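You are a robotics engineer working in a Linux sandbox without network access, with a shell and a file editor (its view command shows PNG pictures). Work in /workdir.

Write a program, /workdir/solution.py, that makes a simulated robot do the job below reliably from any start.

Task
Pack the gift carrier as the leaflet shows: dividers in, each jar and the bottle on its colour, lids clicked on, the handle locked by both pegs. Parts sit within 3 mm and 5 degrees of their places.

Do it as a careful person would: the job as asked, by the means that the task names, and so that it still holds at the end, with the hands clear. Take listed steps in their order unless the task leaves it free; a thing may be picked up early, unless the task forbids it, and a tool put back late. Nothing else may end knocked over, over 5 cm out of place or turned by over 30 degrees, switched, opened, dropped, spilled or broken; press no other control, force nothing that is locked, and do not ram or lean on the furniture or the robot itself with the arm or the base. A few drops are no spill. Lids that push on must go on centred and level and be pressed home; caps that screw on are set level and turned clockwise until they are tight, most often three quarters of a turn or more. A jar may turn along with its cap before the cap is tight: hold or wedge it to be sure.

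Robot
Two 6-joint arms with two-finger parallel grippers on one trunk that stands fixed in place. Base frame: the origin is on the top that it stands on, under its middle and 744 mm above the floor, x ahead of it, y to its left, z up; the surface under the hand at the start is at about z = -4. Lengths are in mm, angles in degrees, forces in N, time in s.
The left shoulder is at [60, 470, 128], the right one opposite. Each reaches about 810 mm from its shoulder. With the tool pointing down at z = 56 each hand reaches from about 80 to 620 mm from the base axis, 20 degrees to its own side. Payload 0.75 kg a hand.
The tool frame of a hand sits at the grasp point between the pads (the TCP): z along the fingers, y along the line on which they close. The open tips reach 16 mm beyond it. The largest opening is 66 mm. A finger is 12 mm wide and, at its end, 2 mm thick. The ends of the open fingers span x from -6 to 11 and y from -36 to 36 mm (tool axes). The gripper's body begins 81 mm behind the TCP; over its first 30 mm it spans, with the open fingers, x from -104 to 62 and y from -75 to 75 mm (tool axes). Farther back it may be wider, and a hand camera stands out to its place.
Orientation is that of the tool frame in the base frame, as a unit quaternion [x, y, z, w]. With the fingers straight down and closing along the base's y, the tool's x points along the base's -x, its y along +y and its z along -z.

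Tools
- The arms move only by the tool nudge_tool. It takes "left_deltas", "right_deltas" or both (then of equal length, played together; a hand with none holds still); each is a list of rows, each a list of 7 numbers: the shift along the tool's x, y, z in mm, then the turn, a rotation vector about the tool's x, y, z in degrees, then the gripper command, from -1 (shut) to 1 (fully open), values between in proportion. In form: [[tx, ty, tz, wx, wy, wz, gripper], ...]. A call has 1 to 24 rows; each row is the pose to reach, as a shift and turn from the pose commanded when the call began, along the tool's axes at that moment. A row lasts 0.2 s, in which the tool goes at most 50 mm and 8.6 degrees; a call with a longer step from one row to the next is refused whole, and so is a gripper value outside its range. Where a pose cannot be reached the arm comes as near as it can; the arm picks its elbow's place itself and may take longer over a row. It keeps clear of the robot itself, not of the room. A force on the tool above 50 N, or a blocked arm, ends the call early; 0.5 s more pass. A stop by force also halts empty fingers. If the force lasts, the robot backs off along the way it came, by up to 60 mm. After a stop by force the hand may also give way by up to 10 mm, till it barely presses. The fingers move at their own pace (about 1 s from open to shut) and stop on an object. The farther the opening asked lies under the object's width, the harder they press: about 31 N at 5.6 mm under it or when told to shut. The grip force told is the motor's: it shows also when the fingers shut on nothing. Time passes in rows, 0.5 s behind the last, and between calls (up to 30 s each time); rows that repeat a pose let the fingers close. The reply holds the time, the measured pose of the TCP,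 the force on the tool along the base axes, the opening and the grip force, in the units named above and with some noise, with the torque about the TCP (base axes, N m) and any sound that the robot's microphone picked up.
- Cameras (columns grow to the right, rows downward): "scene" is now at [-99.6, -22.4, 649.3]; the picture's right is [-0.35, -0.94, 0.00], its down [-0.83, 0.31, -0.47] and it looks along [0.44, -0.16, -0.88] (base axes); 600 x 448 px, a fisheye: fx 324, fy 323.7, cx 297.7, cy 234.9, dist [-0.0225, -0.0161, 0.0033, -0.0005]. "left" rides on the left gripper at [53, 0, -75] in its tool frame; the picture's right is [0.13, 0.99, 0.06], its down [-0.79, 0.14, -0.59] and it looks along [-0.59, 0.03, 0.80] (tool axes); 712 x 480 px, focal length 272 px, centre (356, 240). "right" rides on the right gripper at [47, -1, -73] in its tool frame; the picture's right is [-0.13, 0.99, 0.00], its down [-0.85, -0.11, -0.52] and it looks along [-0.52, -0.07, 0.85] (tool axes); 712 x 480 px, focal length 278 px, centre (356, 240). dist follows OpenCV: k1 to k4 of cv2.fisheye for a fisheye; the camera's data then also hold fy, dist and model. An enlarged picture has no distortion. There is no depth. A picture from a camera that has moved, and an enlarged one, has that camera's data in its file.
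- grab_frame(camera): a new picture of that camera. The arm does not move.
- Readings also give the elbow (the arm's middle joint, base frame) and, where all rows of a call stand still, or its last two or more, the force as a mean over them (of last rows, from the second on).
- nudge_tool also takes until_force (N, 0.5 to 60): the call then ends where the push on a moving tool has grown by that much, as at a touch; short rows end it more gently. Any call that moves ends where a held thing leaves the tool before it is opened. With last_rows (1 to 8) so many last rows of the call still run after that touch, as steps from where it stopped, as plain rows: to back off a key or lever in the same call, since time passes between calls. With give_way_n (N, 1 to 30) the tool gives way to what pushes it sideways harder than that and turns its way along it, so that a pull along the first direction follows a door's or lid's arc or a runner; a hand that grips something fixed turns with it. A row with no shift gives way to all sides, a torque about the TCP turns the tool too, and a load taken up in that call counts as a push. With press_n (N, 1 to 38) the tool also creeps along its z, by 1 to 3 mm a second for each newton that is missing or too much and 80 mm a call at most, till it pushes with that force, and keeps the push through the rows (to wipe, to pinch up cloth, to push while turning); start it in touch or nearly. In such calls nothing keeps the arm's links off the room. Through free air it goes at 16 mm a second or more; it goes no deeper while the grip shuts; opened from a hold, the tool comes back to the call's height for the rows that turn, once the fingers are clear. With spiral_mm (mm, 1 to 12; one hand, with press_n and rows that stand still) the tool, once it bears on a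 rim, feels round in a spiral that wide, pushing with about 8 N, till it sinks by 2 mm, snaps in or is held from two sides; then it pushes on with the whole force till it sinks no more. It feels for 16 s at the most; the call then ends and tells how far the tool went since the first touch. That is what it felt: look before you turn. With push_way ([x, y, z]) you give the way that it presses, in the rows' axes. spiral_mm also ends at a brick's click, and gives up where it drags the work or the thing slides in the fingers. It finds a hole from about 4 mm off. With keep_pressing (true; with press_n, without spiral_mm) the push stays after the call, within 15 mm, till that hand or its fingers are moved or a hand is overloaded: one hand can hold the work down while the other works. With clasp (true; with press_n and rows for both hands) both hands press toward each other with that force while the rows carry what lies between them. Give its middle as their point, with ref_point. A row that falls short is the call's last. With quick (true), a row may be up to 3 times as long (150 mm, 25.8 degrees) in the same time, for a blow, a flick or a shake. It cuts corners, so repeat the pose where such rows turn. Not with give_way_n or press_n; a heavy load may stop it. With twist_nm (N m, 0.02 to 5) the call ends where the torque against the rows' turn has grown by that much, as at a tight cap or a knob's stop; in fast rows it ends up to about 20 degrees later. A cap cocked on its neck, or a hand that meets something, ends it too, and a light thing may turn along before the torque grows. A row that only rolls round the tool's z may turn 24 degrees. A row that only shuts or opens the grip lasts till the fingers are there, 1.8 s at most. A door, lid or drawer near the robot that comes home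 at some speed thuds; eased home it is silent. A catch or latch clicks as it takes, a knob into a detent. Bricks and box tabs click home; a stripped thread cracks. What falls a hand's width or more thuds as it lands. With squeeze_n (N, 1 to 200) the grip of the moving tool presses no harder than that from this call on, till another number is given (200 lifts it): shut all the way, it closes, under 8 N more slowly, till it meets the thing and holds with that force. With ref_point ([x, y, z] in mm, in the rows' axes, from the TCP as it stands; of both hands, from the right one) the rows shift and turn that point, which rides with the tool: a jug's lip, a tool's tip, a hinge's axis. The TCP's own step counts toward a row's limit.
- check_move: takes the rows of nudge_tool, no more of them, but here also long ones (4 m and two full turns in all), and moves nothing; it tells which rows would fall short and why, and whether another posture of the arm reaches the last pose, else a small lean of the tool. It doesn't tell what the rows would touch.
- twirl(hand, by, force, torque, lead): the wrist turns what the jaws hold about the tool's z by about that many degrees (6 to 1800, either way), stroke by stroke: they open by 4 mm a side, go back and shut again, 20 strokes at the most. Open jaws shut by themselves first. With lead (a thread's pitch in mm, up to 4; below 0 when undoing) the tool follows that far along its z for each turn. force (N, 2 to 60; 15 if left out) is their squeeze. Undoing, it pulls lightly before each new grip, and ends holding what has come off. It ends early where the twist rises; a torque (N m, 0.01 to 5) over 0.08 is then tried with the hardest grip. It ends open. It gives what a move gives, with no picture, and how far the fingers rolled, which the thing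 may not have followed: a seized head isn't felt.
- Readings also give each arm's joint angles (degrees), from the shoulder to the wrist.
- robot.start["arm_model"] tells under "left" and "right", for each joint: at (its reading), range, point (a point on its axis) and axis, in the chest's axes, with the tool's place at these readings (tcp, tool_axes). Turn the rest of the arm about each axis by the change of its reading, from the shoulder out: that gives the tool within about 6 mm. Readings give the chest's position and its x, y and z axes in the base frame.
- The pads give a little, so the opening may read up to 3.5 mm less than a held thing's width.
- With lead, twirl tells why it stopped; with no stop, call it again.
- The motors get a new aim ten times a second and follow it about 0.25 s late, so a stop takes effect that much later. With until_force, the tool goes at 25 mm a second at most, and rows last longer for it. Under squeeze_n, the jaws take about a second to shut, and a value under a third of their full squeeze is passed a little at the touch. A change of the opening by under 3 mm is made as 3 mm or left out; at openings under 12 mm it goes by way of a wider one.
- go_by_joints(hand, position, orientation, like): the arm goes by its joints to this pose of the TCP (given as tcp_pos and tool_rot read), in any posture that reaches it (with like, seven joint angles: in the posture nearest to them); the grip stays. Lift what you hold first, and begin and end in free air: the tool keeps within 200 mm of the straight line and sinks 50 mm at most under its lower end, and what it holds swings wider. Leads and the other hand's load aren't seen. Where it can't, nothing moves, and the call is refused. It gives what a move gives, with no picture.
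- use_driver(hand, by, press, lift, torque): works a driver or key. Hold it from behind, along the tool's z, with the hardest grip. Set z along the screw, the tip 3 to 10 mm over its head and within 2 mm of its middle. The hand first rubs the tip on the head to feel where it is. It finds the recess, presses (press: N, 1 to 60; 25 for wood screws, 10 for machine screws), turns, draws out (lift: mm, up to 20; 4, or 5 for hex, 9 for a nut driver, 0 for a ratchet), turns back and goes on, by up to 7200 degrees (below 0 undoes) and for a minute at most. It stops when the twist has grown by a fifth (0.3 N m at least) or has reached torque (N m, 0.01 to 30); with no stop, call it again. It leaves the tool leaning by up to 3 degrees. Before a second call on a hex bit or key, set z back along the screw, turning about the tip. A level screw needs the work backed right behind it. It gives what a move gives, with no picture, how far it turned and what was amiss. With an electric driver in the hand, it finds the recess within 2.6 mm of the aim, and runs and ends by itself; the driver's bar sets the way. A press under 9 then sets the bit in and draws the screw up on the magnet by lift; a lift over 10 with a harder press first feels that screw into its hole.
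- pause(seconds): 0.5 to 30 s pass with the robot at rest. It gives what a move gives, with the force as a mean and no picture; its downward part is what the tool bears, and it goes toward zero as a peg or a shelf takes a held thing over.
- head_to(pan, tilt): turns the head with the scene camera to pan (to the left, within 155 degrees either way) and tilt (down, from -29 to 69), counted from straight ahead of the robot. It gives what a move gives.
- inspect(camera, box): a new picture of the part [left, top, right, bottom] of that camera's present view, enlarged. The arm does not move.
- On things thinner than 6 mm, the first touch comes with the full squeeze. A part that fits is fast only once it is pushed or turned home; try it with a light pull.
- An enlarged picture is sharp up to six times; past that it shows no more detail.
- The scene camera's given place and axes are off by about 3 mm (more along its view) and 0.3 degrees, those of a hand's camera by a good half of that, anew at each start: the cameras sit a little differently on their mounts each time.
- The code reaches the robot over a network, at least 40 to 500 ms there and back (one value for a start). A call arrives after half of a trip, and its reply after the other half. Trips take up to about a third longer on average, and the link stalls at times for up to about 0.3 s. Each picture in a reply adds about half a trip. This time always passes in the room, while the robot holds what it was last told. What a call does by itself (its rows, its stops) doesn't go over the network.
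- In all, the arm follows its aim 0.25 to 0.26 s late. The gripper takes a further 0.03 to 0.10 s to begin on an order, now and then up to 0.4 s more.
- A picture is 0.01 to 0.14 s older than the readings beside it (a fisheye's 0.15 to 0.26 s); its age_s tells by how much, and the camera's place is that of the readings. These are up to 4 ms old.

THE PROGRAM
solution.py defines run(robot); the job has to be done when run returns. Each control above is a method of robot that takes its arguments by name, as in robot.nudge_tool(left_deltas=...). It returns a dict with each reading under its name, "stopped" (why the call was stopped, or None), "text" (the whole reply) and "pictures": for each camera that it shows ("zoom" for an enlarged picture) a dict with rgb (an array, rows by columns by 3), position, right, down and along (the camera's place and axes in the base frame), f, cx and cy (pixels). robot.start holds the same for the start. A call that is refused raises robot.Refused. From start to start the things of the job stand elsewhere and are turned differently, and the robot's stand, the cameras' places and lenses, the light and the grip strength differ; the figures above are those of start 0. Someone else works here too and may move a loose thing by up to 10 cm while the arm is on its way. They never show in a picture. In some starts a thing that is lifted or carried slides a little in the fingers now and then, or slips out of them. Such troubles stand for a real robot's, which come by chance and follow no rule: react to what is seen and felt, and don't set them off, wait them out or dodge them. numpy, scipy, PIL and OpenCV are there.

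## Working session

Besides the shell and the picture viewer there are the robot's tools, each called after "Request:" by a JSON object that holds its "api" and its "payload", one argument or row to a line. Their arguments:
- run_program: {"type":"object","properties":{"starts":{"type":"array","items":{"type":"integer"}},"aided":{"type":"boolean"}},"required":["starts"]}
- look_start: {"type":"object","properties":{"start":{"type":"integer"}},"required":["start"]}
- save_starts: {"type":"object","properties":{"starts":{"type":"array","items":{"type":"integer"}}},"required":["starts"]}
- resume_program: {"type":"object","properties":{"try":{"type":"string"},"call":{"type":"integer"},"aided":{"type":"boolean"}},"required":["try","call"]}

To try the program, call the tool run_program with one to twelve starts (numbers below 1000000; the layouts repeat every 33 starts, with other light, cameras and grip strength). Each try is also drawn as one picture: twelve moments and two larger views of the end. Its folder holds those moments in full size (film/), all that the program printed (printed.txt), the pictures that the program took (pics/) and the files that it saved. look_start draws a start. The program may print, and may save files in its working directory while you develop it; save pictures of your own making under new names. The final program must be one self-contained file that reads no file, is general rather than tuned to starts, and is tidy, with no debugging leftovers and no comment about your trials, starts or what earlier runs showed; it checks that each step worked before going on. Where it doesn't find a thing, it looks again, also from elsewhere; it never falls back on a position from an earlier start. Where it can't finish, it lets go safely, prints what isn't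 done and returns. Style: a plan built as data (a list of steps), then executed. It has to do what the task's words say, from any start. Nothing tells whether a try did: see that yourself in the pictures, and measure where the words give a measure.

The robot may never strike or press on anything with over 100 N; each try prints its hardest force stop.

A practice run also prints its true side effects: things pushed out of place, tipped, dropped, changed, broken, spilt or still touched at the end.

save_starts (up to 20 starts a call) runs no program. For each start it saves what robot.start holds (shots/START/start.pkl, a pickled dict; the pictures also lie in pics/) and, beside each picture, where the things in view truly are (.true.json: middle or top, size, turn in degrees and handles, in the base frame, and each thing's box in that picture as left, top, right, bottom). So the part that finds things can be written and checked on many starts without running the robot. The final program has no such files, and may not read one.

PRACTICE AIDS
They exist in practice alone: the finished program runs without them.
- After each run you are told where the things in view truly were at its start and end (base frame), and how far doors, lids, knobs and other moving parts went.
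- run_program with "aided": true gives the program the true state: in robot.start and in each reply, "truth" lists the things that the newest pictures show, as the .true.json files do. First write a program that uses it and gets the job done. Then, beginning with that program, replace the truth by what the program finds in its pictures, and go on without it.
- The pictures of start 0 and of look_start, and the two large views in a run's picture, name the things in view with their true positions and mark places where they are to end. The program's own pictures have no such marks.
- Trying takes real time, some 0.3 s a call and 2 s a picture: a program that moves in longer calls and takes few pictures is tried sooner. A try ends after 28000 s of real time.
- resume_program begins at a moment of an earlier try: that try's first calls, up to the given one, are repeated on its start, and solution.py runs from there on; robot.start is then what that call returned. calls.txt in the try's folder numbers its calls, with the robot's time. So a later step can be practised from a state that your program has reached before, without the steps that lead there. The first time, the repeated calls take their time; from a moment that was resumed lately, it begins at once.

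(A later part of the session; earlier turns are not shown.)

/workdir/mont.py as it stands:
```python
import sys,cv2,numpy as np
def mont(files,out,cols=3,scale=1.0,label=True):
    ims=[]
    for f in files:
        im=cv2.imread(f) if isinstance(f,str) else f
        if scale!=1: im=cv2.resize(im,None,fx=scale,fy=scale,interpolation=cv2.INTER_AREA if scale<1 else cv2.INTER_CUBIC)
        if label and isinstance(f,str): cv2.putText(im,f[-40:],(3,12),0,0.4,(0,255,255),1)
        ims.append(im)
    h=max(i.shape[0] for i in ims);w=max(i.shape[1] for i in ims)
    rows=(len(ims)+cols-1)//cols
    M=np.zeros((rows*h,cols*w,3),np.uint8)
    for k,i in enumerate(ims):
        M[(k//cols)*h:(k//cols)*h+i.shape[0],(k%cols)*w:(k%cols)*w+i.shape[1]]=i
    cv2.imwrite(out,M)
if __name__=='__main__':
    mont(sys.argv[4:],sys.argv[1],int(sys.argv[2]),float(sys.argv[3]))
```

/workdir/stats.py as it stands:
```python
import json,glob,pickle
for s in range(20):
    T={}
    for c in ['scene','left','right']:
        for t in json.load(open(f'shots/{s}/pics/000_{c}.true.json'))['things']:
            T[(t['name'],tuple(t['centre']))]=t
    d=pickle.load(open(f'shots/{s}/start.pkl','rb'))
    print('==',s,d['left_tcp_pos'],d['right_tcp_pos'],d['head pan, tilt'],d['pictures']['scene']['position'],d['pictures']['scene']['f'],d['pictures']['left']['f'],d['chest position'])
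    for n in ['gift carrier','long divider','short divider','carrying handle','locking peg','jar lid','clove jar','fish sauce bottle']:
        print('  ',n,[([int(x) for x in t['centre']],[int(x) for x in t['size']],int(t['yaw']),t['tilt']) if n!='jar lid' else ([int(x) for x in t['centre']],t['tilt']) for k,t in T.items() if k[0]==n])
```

View /workdir/tmp/m.png

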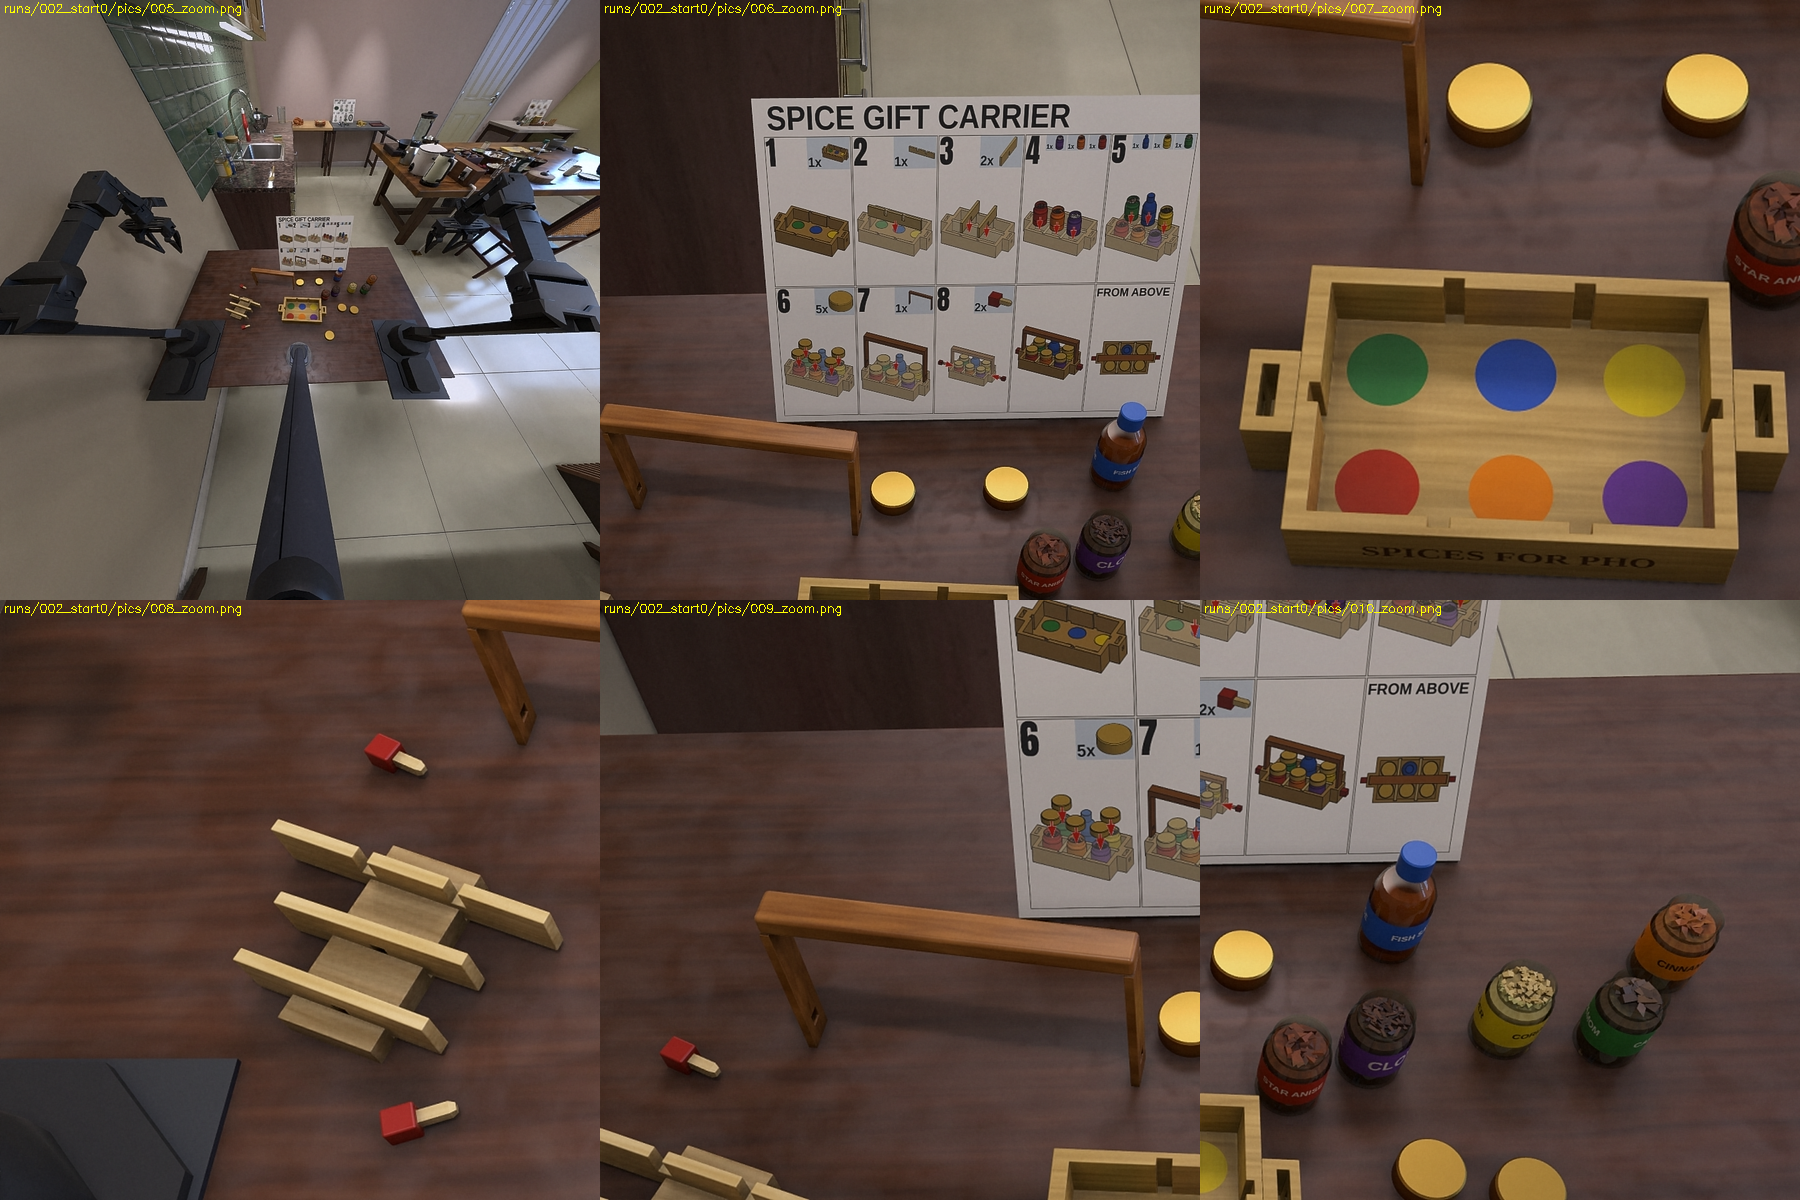

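```bash
cd /workdir; cat > solution.py <<'E'
import numpy as np
from scipy.spatial.transform import Rotation as Ro
def proj(p,X):
    d=np.array(X,float)-p['position']; c=np.array([d@p['right'],d@p['down'],d@p['along']])
    if p.get('model')=='fisheye':
        r=np.hypot(c[0],c[1]); th=np.arctan2(r,c[2]); k=p['dist']
        t=th*(1+k[0]*th**2+k[1]*th**4+k[2]*th**6+k[3]*th**8)
        return np.array([p['cx']+p['f']*t*c[0]/r,p['cy']+p['fy']*t*c[1]/r])
    return np.array([p['cx']+p['f']*c[0]/c[2],p['cy']+p['f']*c[1]/c[2]])
def run(robot):
    def zoom(cam,X,h):
        p=robot.grab_frame(camera=cam)['pictures'][cam] if cam!='scene' else S
        u=proj(p,X)
        try:
            r=robot.inspect(camera=cam,box=[int(u[0]-h),int(u[1]-h),int(u[0]+h),int(u[1]+h)])
            print(r['text'],r['pictures']['zoom']['rgb'].shape)
        except Exception as e: print(e)
    D=Ro.from_quat([0,1,0,0])
    r=robot.go_by_joints(hand="left",position=[330,480,300],orientation=[0,1,0,0])
    r=robot.go_by_joints(hand="right",position=[330,-520,300],orientation=[0,1,0,0])
    r=robot.head_to(pan=0,tilt=60)
    S=robot.grab_frame(camera='scene')['pictures']['scene']
    for b in [[250,70,320,130],[310,70,380,130],[350,70,410,130],[250,110,310,170],[295,110,355,170],[345,110,405,170]]:
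        r=robot.inspect(camera='scene',box=b);print(r['text'])
    q=(Ro.from_euler('z',90,degrees=True)*Ro.from_euler('y',-25,degrees=True)*D).as_quat()
    r=robot.go_by_joints(hand="right",position=[190,-215,70],orientation=list(q));print(r['text'])
    zoom('right',[205,-125,17],70)
    zoom('right',[299,-139,30],70)
    q=(Ro.from_euler('z',-70,degrees=True)*Ro.from_euler('y',-25,degrees=True)*D).as_quat()
    r=robot.go_by_joints(hand="left",position=[340,380,70],orientation=list(q));print(r['text'])
    zoom('left',[393,240,30],70)
    zoom('left',[365,312,4],50)
    r=robot.go_by_joints(hand="left",position=[340,380,170],orientation=list(q));print(r['text'])
    q=(Ro.from_euler('z',-20,degrees=True)*Ro.from_euler('y',-25,degrees=True)*D).as_quat()
    r=robot.go_by_joints(hand="left",position=[150,300,90],orientation=list(q));print(r['text'])
    zoom('left',[231,292,16],120)
E
```

```text
(no output)
```

Request:
{"api": "run_program", "payload": {
  "starts": [0]
}}

```text
start 0: the program ran to its end; ended at 15 s after 24 calls; force stops 0; side effects: none; picture: runs/003_start0/film.png
truly, at the start (base frame, mm): gift carrier middle [211.0, -16.0, 17.0], turned -93.0 degrees; long divider middle [268.0, 279.0, 16.0], turned 70.0 degrees; short divider middle [231.0, 292.0, 16.0], turned 71.0 degrees; short divider middle [195.0, 306.0, 16.0], turned -111.0 degrees; star anise jar middle [299.0, -139.0, 26.0], turned -97.0 degrees; cinnamon jar middle [398.0, -411.0, 26.0], turned -76.0 degrees; clove jar middle [320.0, -195.0, 26.0], turned -51.0 degrees; cardamom jar middle [336.0, -359.0, 26.0], turned -23.0 degrees; coriander jar middle [343.0, -289.0, 26.0], turned -42.0 degrees; fish sauce bottle middle [424.0, -223.0, 42.0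], turned -48.0 degrees; carrying handle middle [378.0, 134.0, 57.0], turned -98.0 degrees; locking peg middle [133.0, 255.0, 4.0], turned 108.0 degrees; locking peg middle [365.0, 312.0, 4.0], turned 64.0 degrees; jar lid middle [89.0, -142.0, 3.0], turned -64.0 degrees; jar lid middle [233.0, -222.0, 3.0], turned 32.0 degrees; jar lid middle [220.0, -282.0, 3.0], turned 111.0 degrees
truly, at the end (base frame, mm): gift carrier middle [211.0, -16.0, 17.0], turned -93.0 degrees; long divider middle [268.0, 279.0, 16.0], turned 70.0 degrees; short divider middle [231.0, 292.0, 16.0], turned 71.0 degrees; short divider middle [195.0, 306.0, 16.0], turned -111.0 degrees; star anise jar middle [299.0, -139.0, 26.0], turned -97.0 degrees; cinnamon jar middle [398.0, -411.0, 26.0], turned -76.0 degrees; clove jar middle [320.0, -195.0, 26.0], turned -51.0 degrees; cardamom jar middle [336.0, -359.0, 26.0], turned -23.0 degrees; coriander jar middle [343.0, -289.0, 26.0], turned -42.0 degrees; fish sauce bottle middle [424.0, -223.0, 42.0], turned -48.0 degrees; carrying handle middle [378.0, 134.0, 57.0], turned -98.0 degrees; locking peg middle [133.0, 255.0, 4.0], turned 108.0 degrees; locking peg middle [365.0, 312.0, 4.0], turned 64.0 degrees; jar lid middle [89.0, -142.0, 3.0], turned -64.0 degrees; jar lid middle [233.0, -222.0, 3.0], turned 32.0 degrees; jar lid middle [220.0, -282.0, 3.0], turned 111.0 degrees

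left_tool_rot: [0.56, 0.801, -0.123, 0.175]
left_force: [1.1, 0.2, 2.6]
left_moment: [-0.01, 0.11, -0.12]
left_finger_gap: 65.9
left_grip_force: 0.1
left_joint angles: [2.3, -8.7, 0.0, 136.2, 31.6, 47.3, -88.4]
left_elbow: [73.9, 468.9, 434.2]
right_tcp_pos: [189.4, -217.1, 64.9]
right_tool_rot: [-0.691, 0.693, 0.15, 0.144]
right_force: [1.5, 1.4, 0.1]
right_moment: [-0.06, 0.01, 0.04]
right_finger_gap: 65.9
right_grip_force: 0.1
right_joint angles: [52.6, -14.9, 0.0, 143.2, 25.9, 35.3, -56.3]
right_elbow: [47.8, -486.0, 433.1]
chest position: [-0.1, -0.1, 128.0]
chest axes: [[1.0, 0.0, 0.0], [0.0, 1.0, 0.0], [0.0, 0.0, 1.0]]
head pan, tilt: [-0.1, 60.1]
3.43 times; it has an f, cx and cy of its own (480, 712, 3)
4.80 times; it has an f, cx and cy of its own (480, 712, 3)
t: 12.2
left_tcp_pos: [337.2, 380.2, 159.8]
left_tool_rot: [0.56, 0.801, -0.131, 0.165]
left_force: [0.7, -0.6, -3.0]
left_moment: [-0.02, -0.12, 0.04]
left_finger_gap: 65.9
left_grip_force: 0.1
left_joint angles: [2.5, -17.3, 0.0, 124.8, 25.1, 66.3, -76.5]
left_elbow: [27.8, 470.8, 432.0]
right_tcp_pos: [189.4, -217.1, 64.9]
right_tool_rot: [-0.691, 0.693, 0.15, 0.144]
right_force: [1.1, 2.2, -0.7]
right_moment: [-0.03, -0.02, 0.04]
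right_finger_gap: 65.9
right_grip_force: 0.0
right_joint angles: [52.6, -14.9, 0.0, 143.2, 25.9, 35.3, -56.3]
right_elbow: [47.8, -486.0, 433.1]
chest position: [-0.1, -0.1, 128.0]
chest axes: [[1.0, 0.0, 0.0], [0.0, 1.0, 0.0], [0.0, 0.0, 1.0]]
head pan, tilt: [-0.1, 60.1]
t: 14.4
left_tcp_pos: [207.0, 318.6, 103.1]
left_tool_rot: [0.299, 0.952, 0.007, 0.069]
left_force: [-0.3, 1.2, -3.3]
left_moment: [-0.07, -0.11, -0.02]
left_finger_gap: 65.9
left_grip_force: 0.1
left_joint angles: [50.7, -27.5, 0.0, 141.2, -5.8, 60.3, 18.4]
left_elbow: [5.9, 536.2, 422.0]
right_tcp_pos: [189.6, -217.3, 64.8]
right_tool_rot: [-0.69, 0.693, 0.15, 0.145]
right_force: [0.1, -0.4, -1.1]
right_moment: [0.1, -0.03, -0.07]
right_finger_gap: 65.9
right_grip_force: 0.1
right_joint angles: [52.7, -14.9, 0.0, 143.2, 25.8, 35.3, -56.1]
right_elbow: [47.8, -486.0, 433.1]
the left upper arm leant on something, up to 63 N
chest position: [-0.1, -0.1, 128.0]
chest axes: [[1.0, 0.0, 0.0], [0.0, 1.0, 0.0], [0.0, 0.0, 1.0]]
head pan, tilt: [-0.1, 60.1]
hardest press of base, trunk or arm so far: 62 N
stops so far: 1
stopped (left hand): the arm was blocked (upper arm on something outside); the commanded pose is now the measured one
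2.00 times; it has an f, cx and cy of its own (480, 712, 3)
```

```bash
cd /workdir; ls runs/003_start0/pics/*.png; python3 mont.py tmp/m.png 3 1 runs/003_start0/pics/0{06,07,08,09,10,11}_zoom.png;  python3 mont.py tmp/m2.png 3 0.9 $(ls runs/003_start0/pics/*.png | tail -10)
```

```text
runs/003_start0/pics/000_left.png
runs/003_start0/pics/000_right.png
runs/003_start0/pics/000_scene.png
runs/003_start0/pics/005_scene.png
runs/003_start0/pics/006_zoom.png
runs/003_start0/pics/007_zoom.png
runs/003_start0/pics/008_zoom.png
runs/003_start0/pics/009_zoom.png
runs/003_start0/pics/010_zoom.png
runs/003_start0/pics/011_zoom.png
runs/003_start0/pics/013_right.png
runs/003_start0/pics/014_zoom.png
runs/003_start0/pics/015_right.png
runs/003_start0/pics/016_zoom.png
runs/003_start0/pics/019_left.png
runs/003_start0/pics/020_zoom.png
runs/003_start0/pics/021_left.png
runs/003_start0/pics/022_zoom.png
runs/003_start0/pics/025_left.png
runs/003_start0/pics/026_zoom.png
```

View /workdir/tmp/m.png

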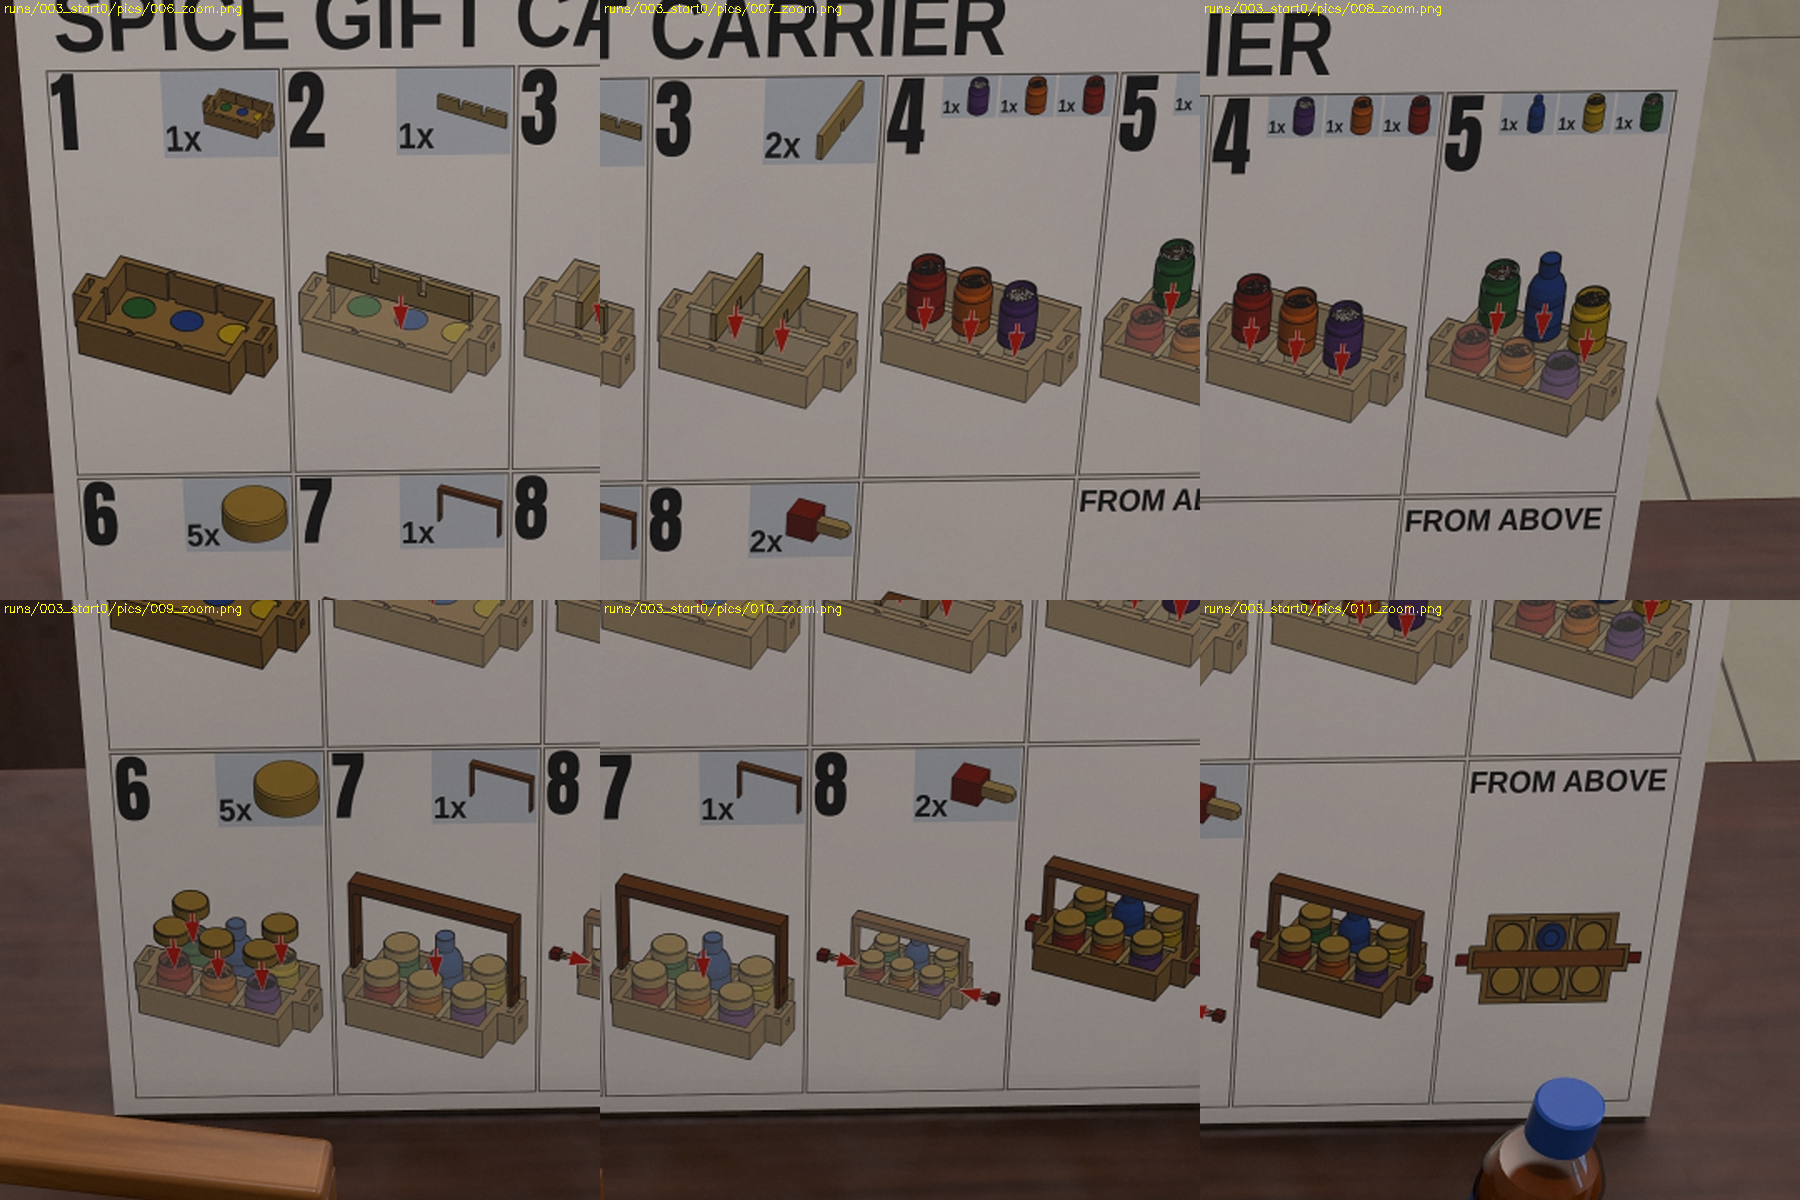

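View /workdir/tmp/m2.png

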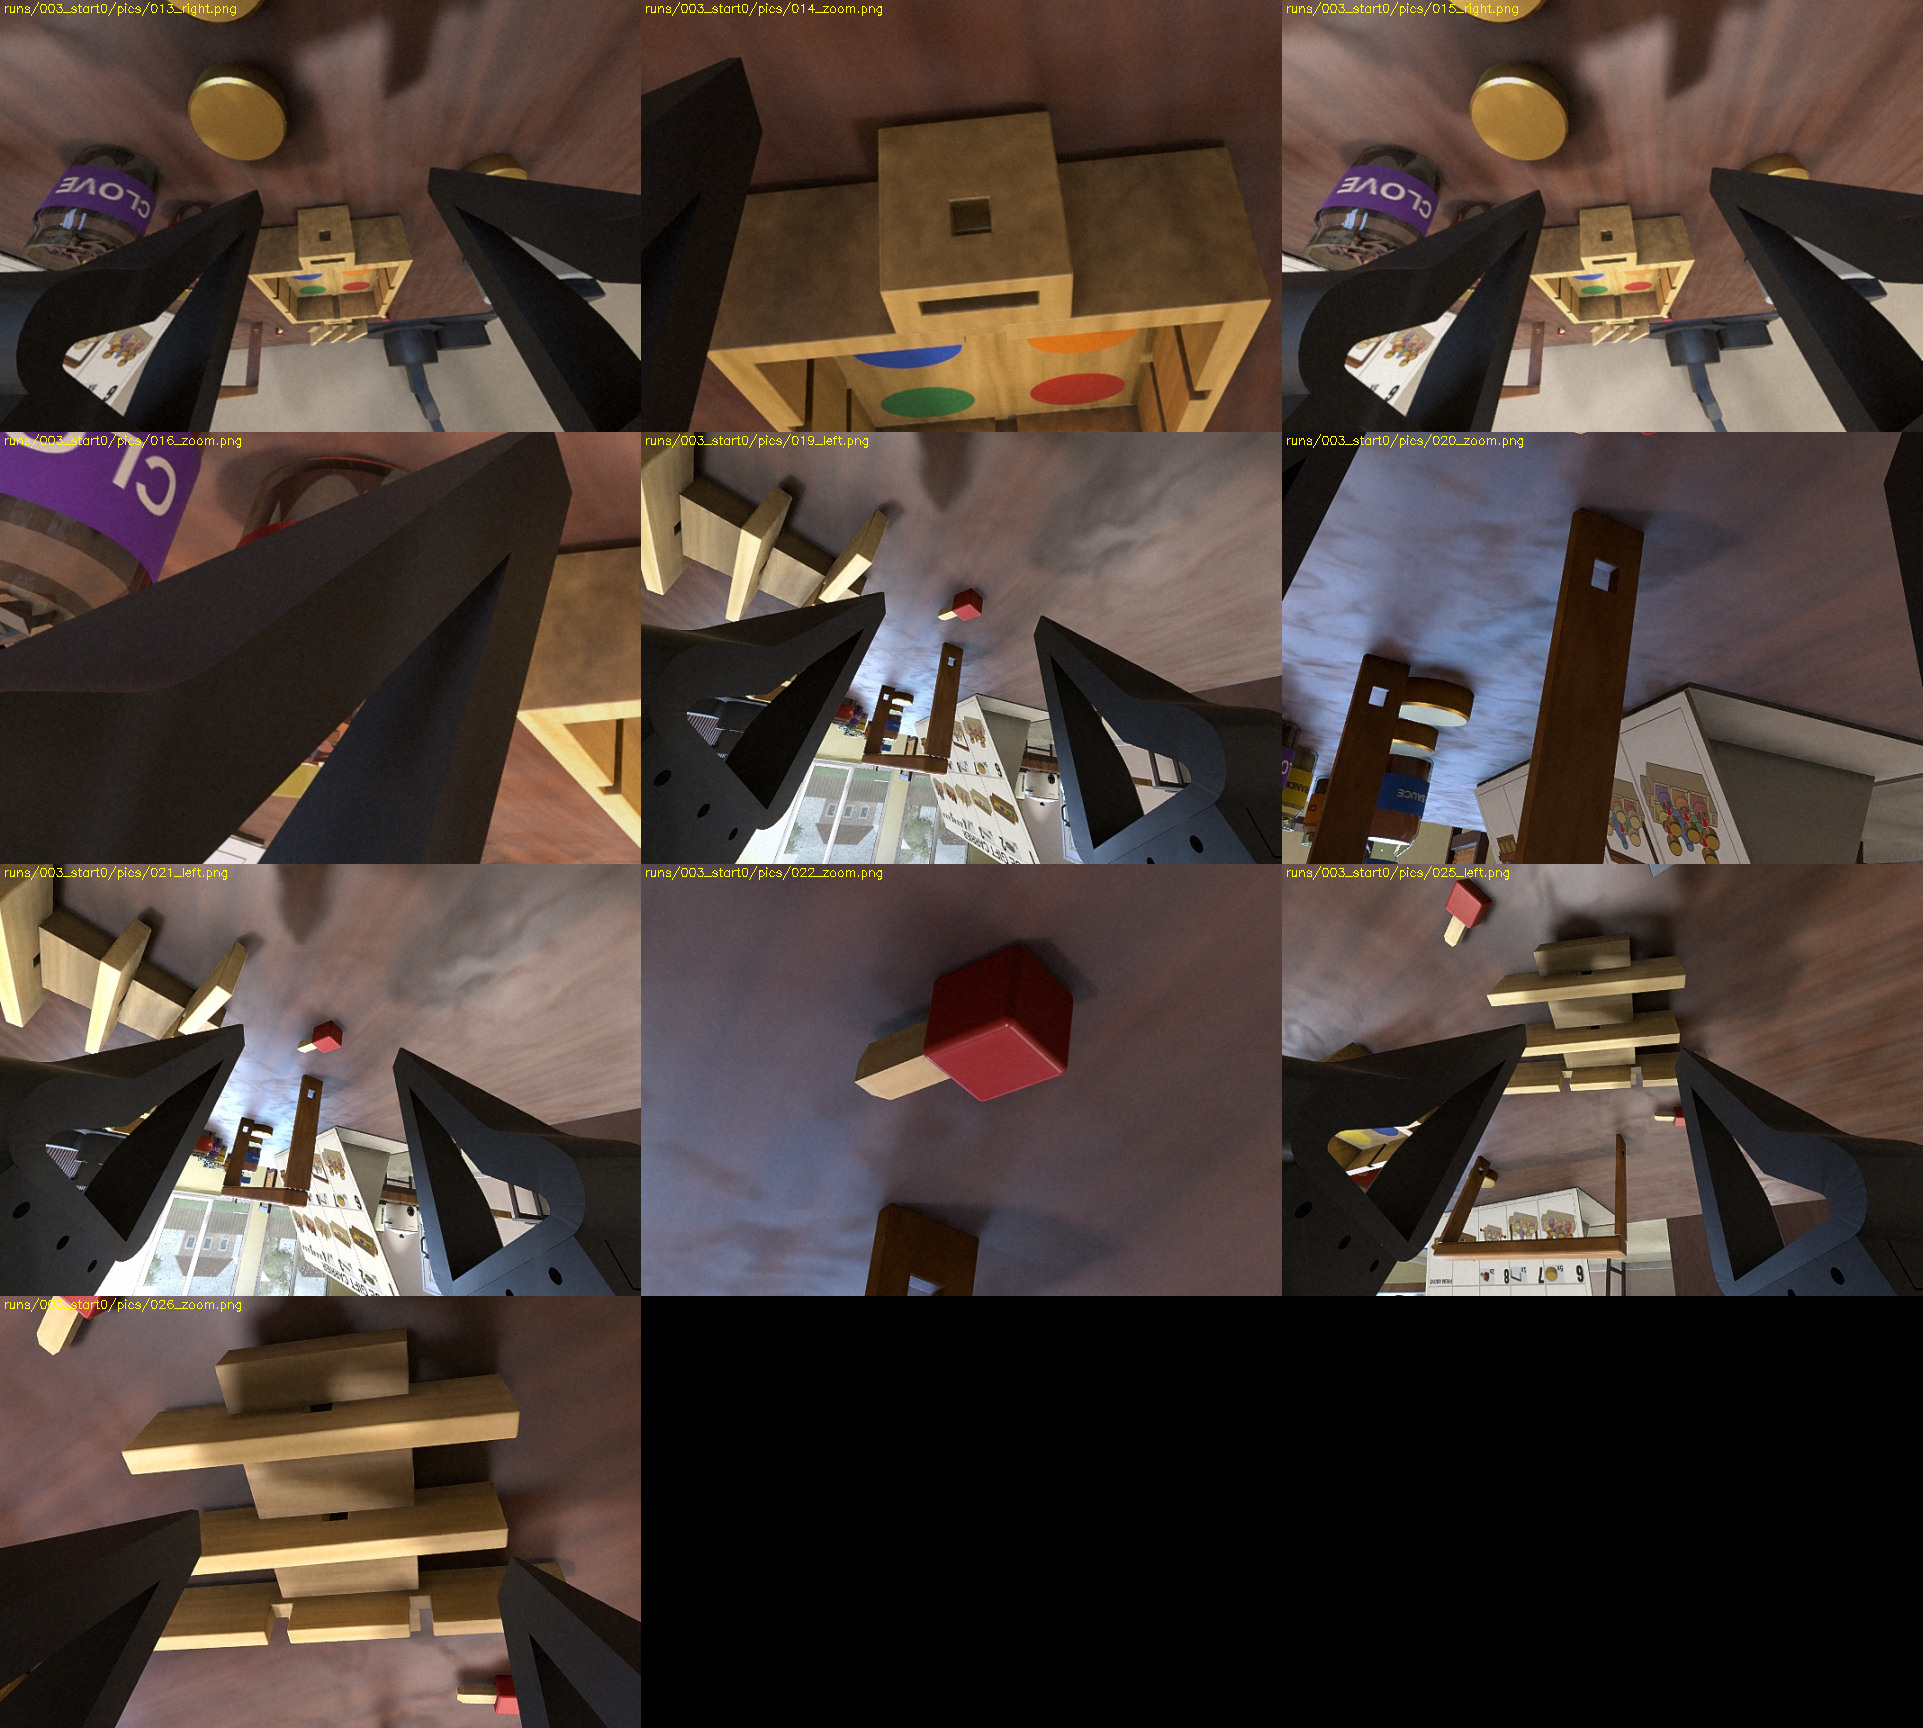

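```bash
cd /workdir; cat > util.py <<'E'
import numpy as np, cv2, json, pickle, glob
def loadpic(path):
    path=path.replace('.png','').replace('.json','')
    p=json.load(open(path+'.json'))
    for k in ['position','right','down','along','dist']:
        if k in p: p[k]=np.array(p[k],float)
    p['rgb']=cv2.imread(path+'.png')[:,:,::-1].copy()
    return p
def camR(p):
    R=np.array([p['right'],p['down'],p['along']]).T
    u,s,v=np.linalg.svd(R); return u@v
def proj(p,X):
    c=(np.asarray(X,float)-p['position'])@camR(p)
    if p.get('model')=='fisheye':
        r=np.hypot(c[...,0],c[...,1])+1e-9; th=np.arctan2(r,c[...,2]); k=p['dist']
        t=th*(1+k[0]*th**2+k[1]*th**4+k[2]*th**6+k[3]*th**8)
        return np.stack([p['cx']+p['f']*t*c[...,0]/r,p['cy']+p['fy']*t*c[...,1]/r],-1)
    return np.stack([p['cx']+p['f']*c[...,0]/c[...,2],p['cy']+p['f']*c[...,1]/c[...,2]],-1)
def back(p,uv,z):
    uv=np.asarray(uv,float)
    d=np.stack([(uv[...,0]-p['cx'])/p['f'],(uv[...,1]-p['cy'])/p['f'],np.ones(uv.shape[:-1])],-1)@camR(p).T
    return p['position']+d*((z-p['position'][2])/d[...,2])[...,None]
def ortho(p,z,x0=-200,x1=700,y0=-750,y1=750,res=2.5):
    xs=np.arange(x1,x0,-res);ys=np.arange(y1,y0,-res)
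    X,Y=np.meshgrid(xs,ys,indexing='ij')
    uv=proj(p,np.stack([X,Y,0*X+z],-1)).astype(np.float32)
    return cv2.remap(p['rgb'],uv[...,0],uv[...,1],cv2.INTER_LINEAR)
def truth(s):
    T={}
    for c in ['scene','left','right']:
        for t in json.load(open(f'shots/{s}/pics/000_{c}.true.json'))['things']:
            T[(t['name'],tuple(t['centre']))]=t
    return list(T.values())
E
cat > t1.py <<'E'
from util import *
from mont import mont
ims=[]
for s in range(20):
    p=loadpic(f'shots/{s}/pics/000_scene')
    z=[t for t in truth(s) if t['name']=='gift carrier'][0]['foot_top_z'][0]
    o=ortho(p,z,res=3.3)[:,:,::-1].copy()
    for y in [550,600,650]: cv2.line(o,(int((750-y)/3.3),60),(int((750-y)/3.3),130),(0,255,0),1)
    cv2.line(o,(150,int(200/3.3)),(300,int(200/3.3)),(0,255,0),1)
    cv2.putText(o,f'{s} z{z}',(5,15),0,0.5,(0,255,255))
    ims.append(o)
mont(ims,'tmp/m.png',4)
E
python3 t1.py
```

```text
(no output)
```

View /workdir/tmp/m.png

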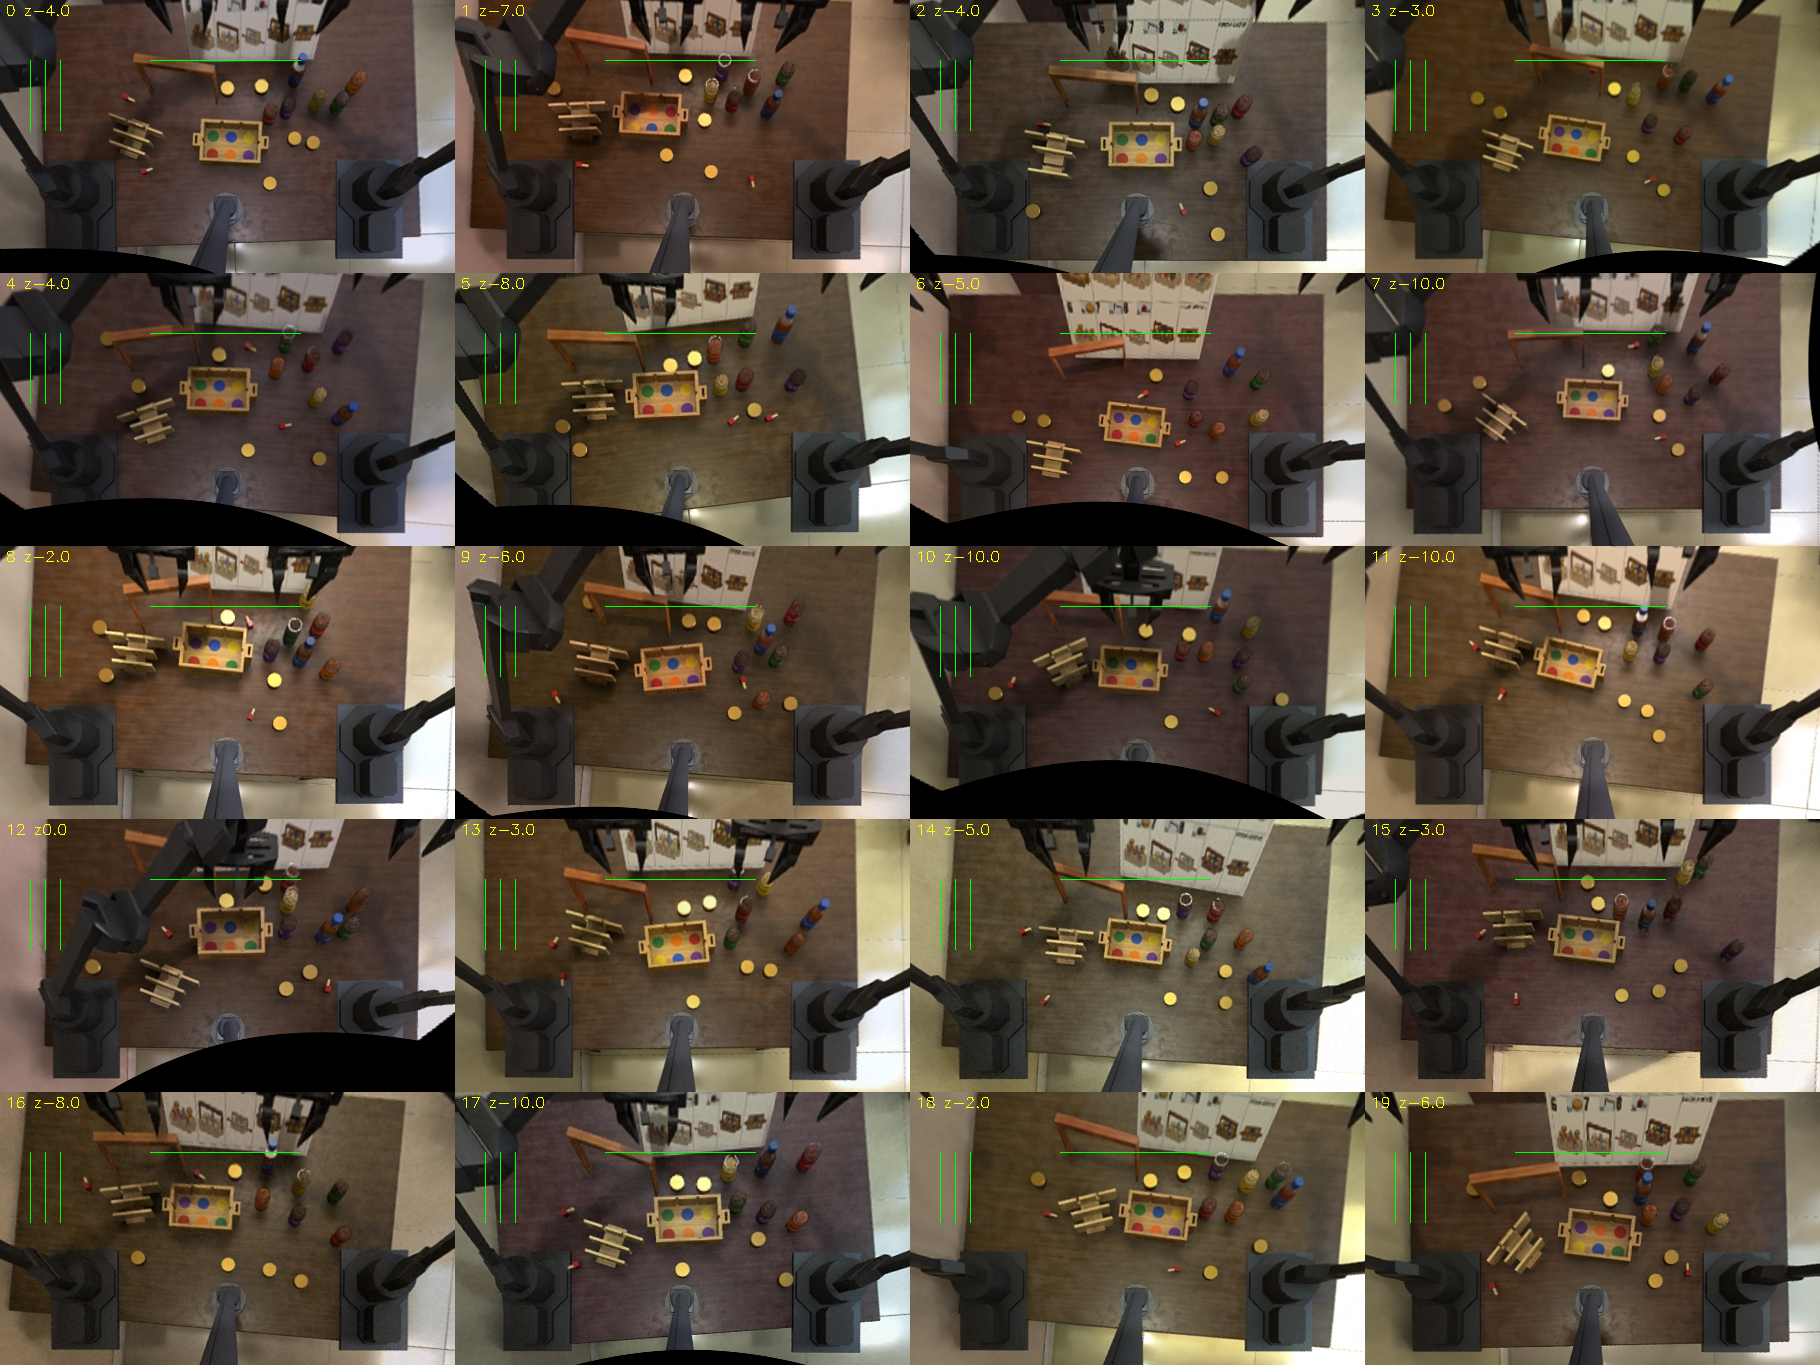

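Request:
{"api": "save_starts", "payload": {
  "starts": [33,34,35,66,68]
}}

```text
shots/33: start.pkl, pics/000_scene.true.json, pics/000_right.true.json, pics/000_left.true.json
shots/34: start.pkl, pics/000_scene.true.json, pics/000_right.true.json, pics/000_left.true.json
shots/35: start.pkl, pics/000_scene.true.json, pics/000_right.true.json, pics/000_left.true.json
shots/66: start.pkl, pics/000_scene.true.json, pics/000_right.true.json, pics/000_left.true.json
shots/68: start.pkl, pics/000_scene.true.json, pics/000_right.true.json, pics/000_left.true.json
```

```bash
cd /workdir; sed -i 's/for s in range(20)/import sys\nfor s in map(int,sys.argv[1:])/' stats.py; python3 stats.py 33 66 35 68 | cut -c1-170; python3 mont.py tmp/m.png 3 1 shots/{0,33,66,2,35,68}/pics/000_scene.png
```

```text
== 33 [329.2, 123.3, 216.5] [310.8, -167.2, 257.6] [12.3, 63.6] [-99.   13.3 647.5] 311.0 262.8 [-0.2, 0.1, 127.9]
   gift carrier [([211, -16, 17], [233, 127, 43], -93, 0)]
   long divider [([268, 279, 16], [177, 8, 33], 70, 0)]
   short divider [([231, 292, 16], [118, 8, 33], 71, 0), ([195, 306, 16], [118, 8, 33], -111, 0)]
   carrying handle [([378, 134, 57], [219, 23, 123], -98, 0)]
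   locking peg [([133, 255, 4], [38, 16, 16], 108, 0), ([365, 312, 4], [38, 16, 16], 64, 0)]
   jar lid [([89, -142, 3], 0), ([233, -222, 3], 0), ([220, -282, 3], 0)]
   clove jar [([320, -195, 26], [43, 43, 61], -51, 0)]
   fish sauce bottle [([424, -223, 42], [43, 43, 92], -48, 0)]
== 66 [339.2, 92.6, 215.8] [361.2, -208.4, 217.8] [13.0, 46.8] [-82.2  18.  668.5] 316.8 259.3 [0.2, -0.0, 127.9]
   gift carrier [([211, -16, 17], [233, 127, 43], -93, 0)]
   long divider [([268, 279, 16], [177, 8, 33], 70, 0)]
   short divider [([231, 292, 16], [118, 8, 33], 71, 0), ([195, 306, 16], [118, 8, 33], -111, 0)]
   carrying handle [([378, 134, 57], [219, 23, 123], -98, 0)]
   locking peg [([133, 255, 4], [38, 16, 16], 108, 0), ([365, 312, 4], [38, 16, 16], 64, 0)]
   jar lid [([89, -142, 3], 0), ([233, -222, 3], 0), ([220, -282, 3], 0)]
   clove jar [([320, -195, 26], [43, 43, 61], -51, 0)]
   fish sauce bottle [([424, -223, 42], [43, 43, 92], -48, 0)]
== 35 [350.6, 33.1, 216.2] [381.3, -345.1, 281.4] [12.0, 65.9] [-101.6   12.4  645.1] 310.4 231.8 [0.1, -0.0, 127.9]
   gift carrier [([204, -13, 20], [252, 138, 47], -90, 0)]
   long divider [([230, 261, 18], [191, 8, 36], 80, 0)]
   short divider [([188, 268, 18], [128, 8, 36], 80, 0), ([120, 284, 14], [128, 8, 36], 81, 0)]
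   carrying handle [([349, 116, 63], [237, 25, 133], -95, 0)]
   locking peg [([8, -148, 5], [41, 17, 17], -156, 0), ([287, 309, 5], [41, 17, 17], 84, 0)]
   jar lid [([0, 343, 4], 0), ([75, -238, 4], 0), ([-74, -262, 4], 0)]
   clove jar [([171, -360, 29], [47, 47, 66], -109, 0)]
   fish sauce bottle [([297, -191, 46], [47, 47, 99], -114, 0)]
== 68 [287.0, 16.3, 216.6] [347.8, -230.0, 241.5] [-1.8, 50.1] [-83.1  -2.4 664. ] 305.7 279.9 [-0.0, -0.2, 127.8]
   gift carrier [([204, -13, 20], [252, 138, 47], -90, 0)]
   long divider [([230, 261, 18], [191, 8, 36], 80, 0)]
   short divider [([188, 268, 18], [128, 8, 36], 80, 0), ([120, 284, 14], [128, 8, 36], 81, 0)]
   carrying handle [([349, 116, 63], [237, 25, 133], -95, 0)]
   locking peg [([8, -148, 5], [41, 17, 17], -156, 0), ([287, 309, 5], [41, 17, 17], 84, 0)]
   jar lid [([0, 343, 4], 0), ([75, -238, 4], 0), ([-74, -262, 4], 0)]
   clove jar [([171, -360, 29], [47, 47, 66], -109, 0)]
   fish sauce bottle [([297, -191, 46], [47, 47, 99], -114, 0)]
```

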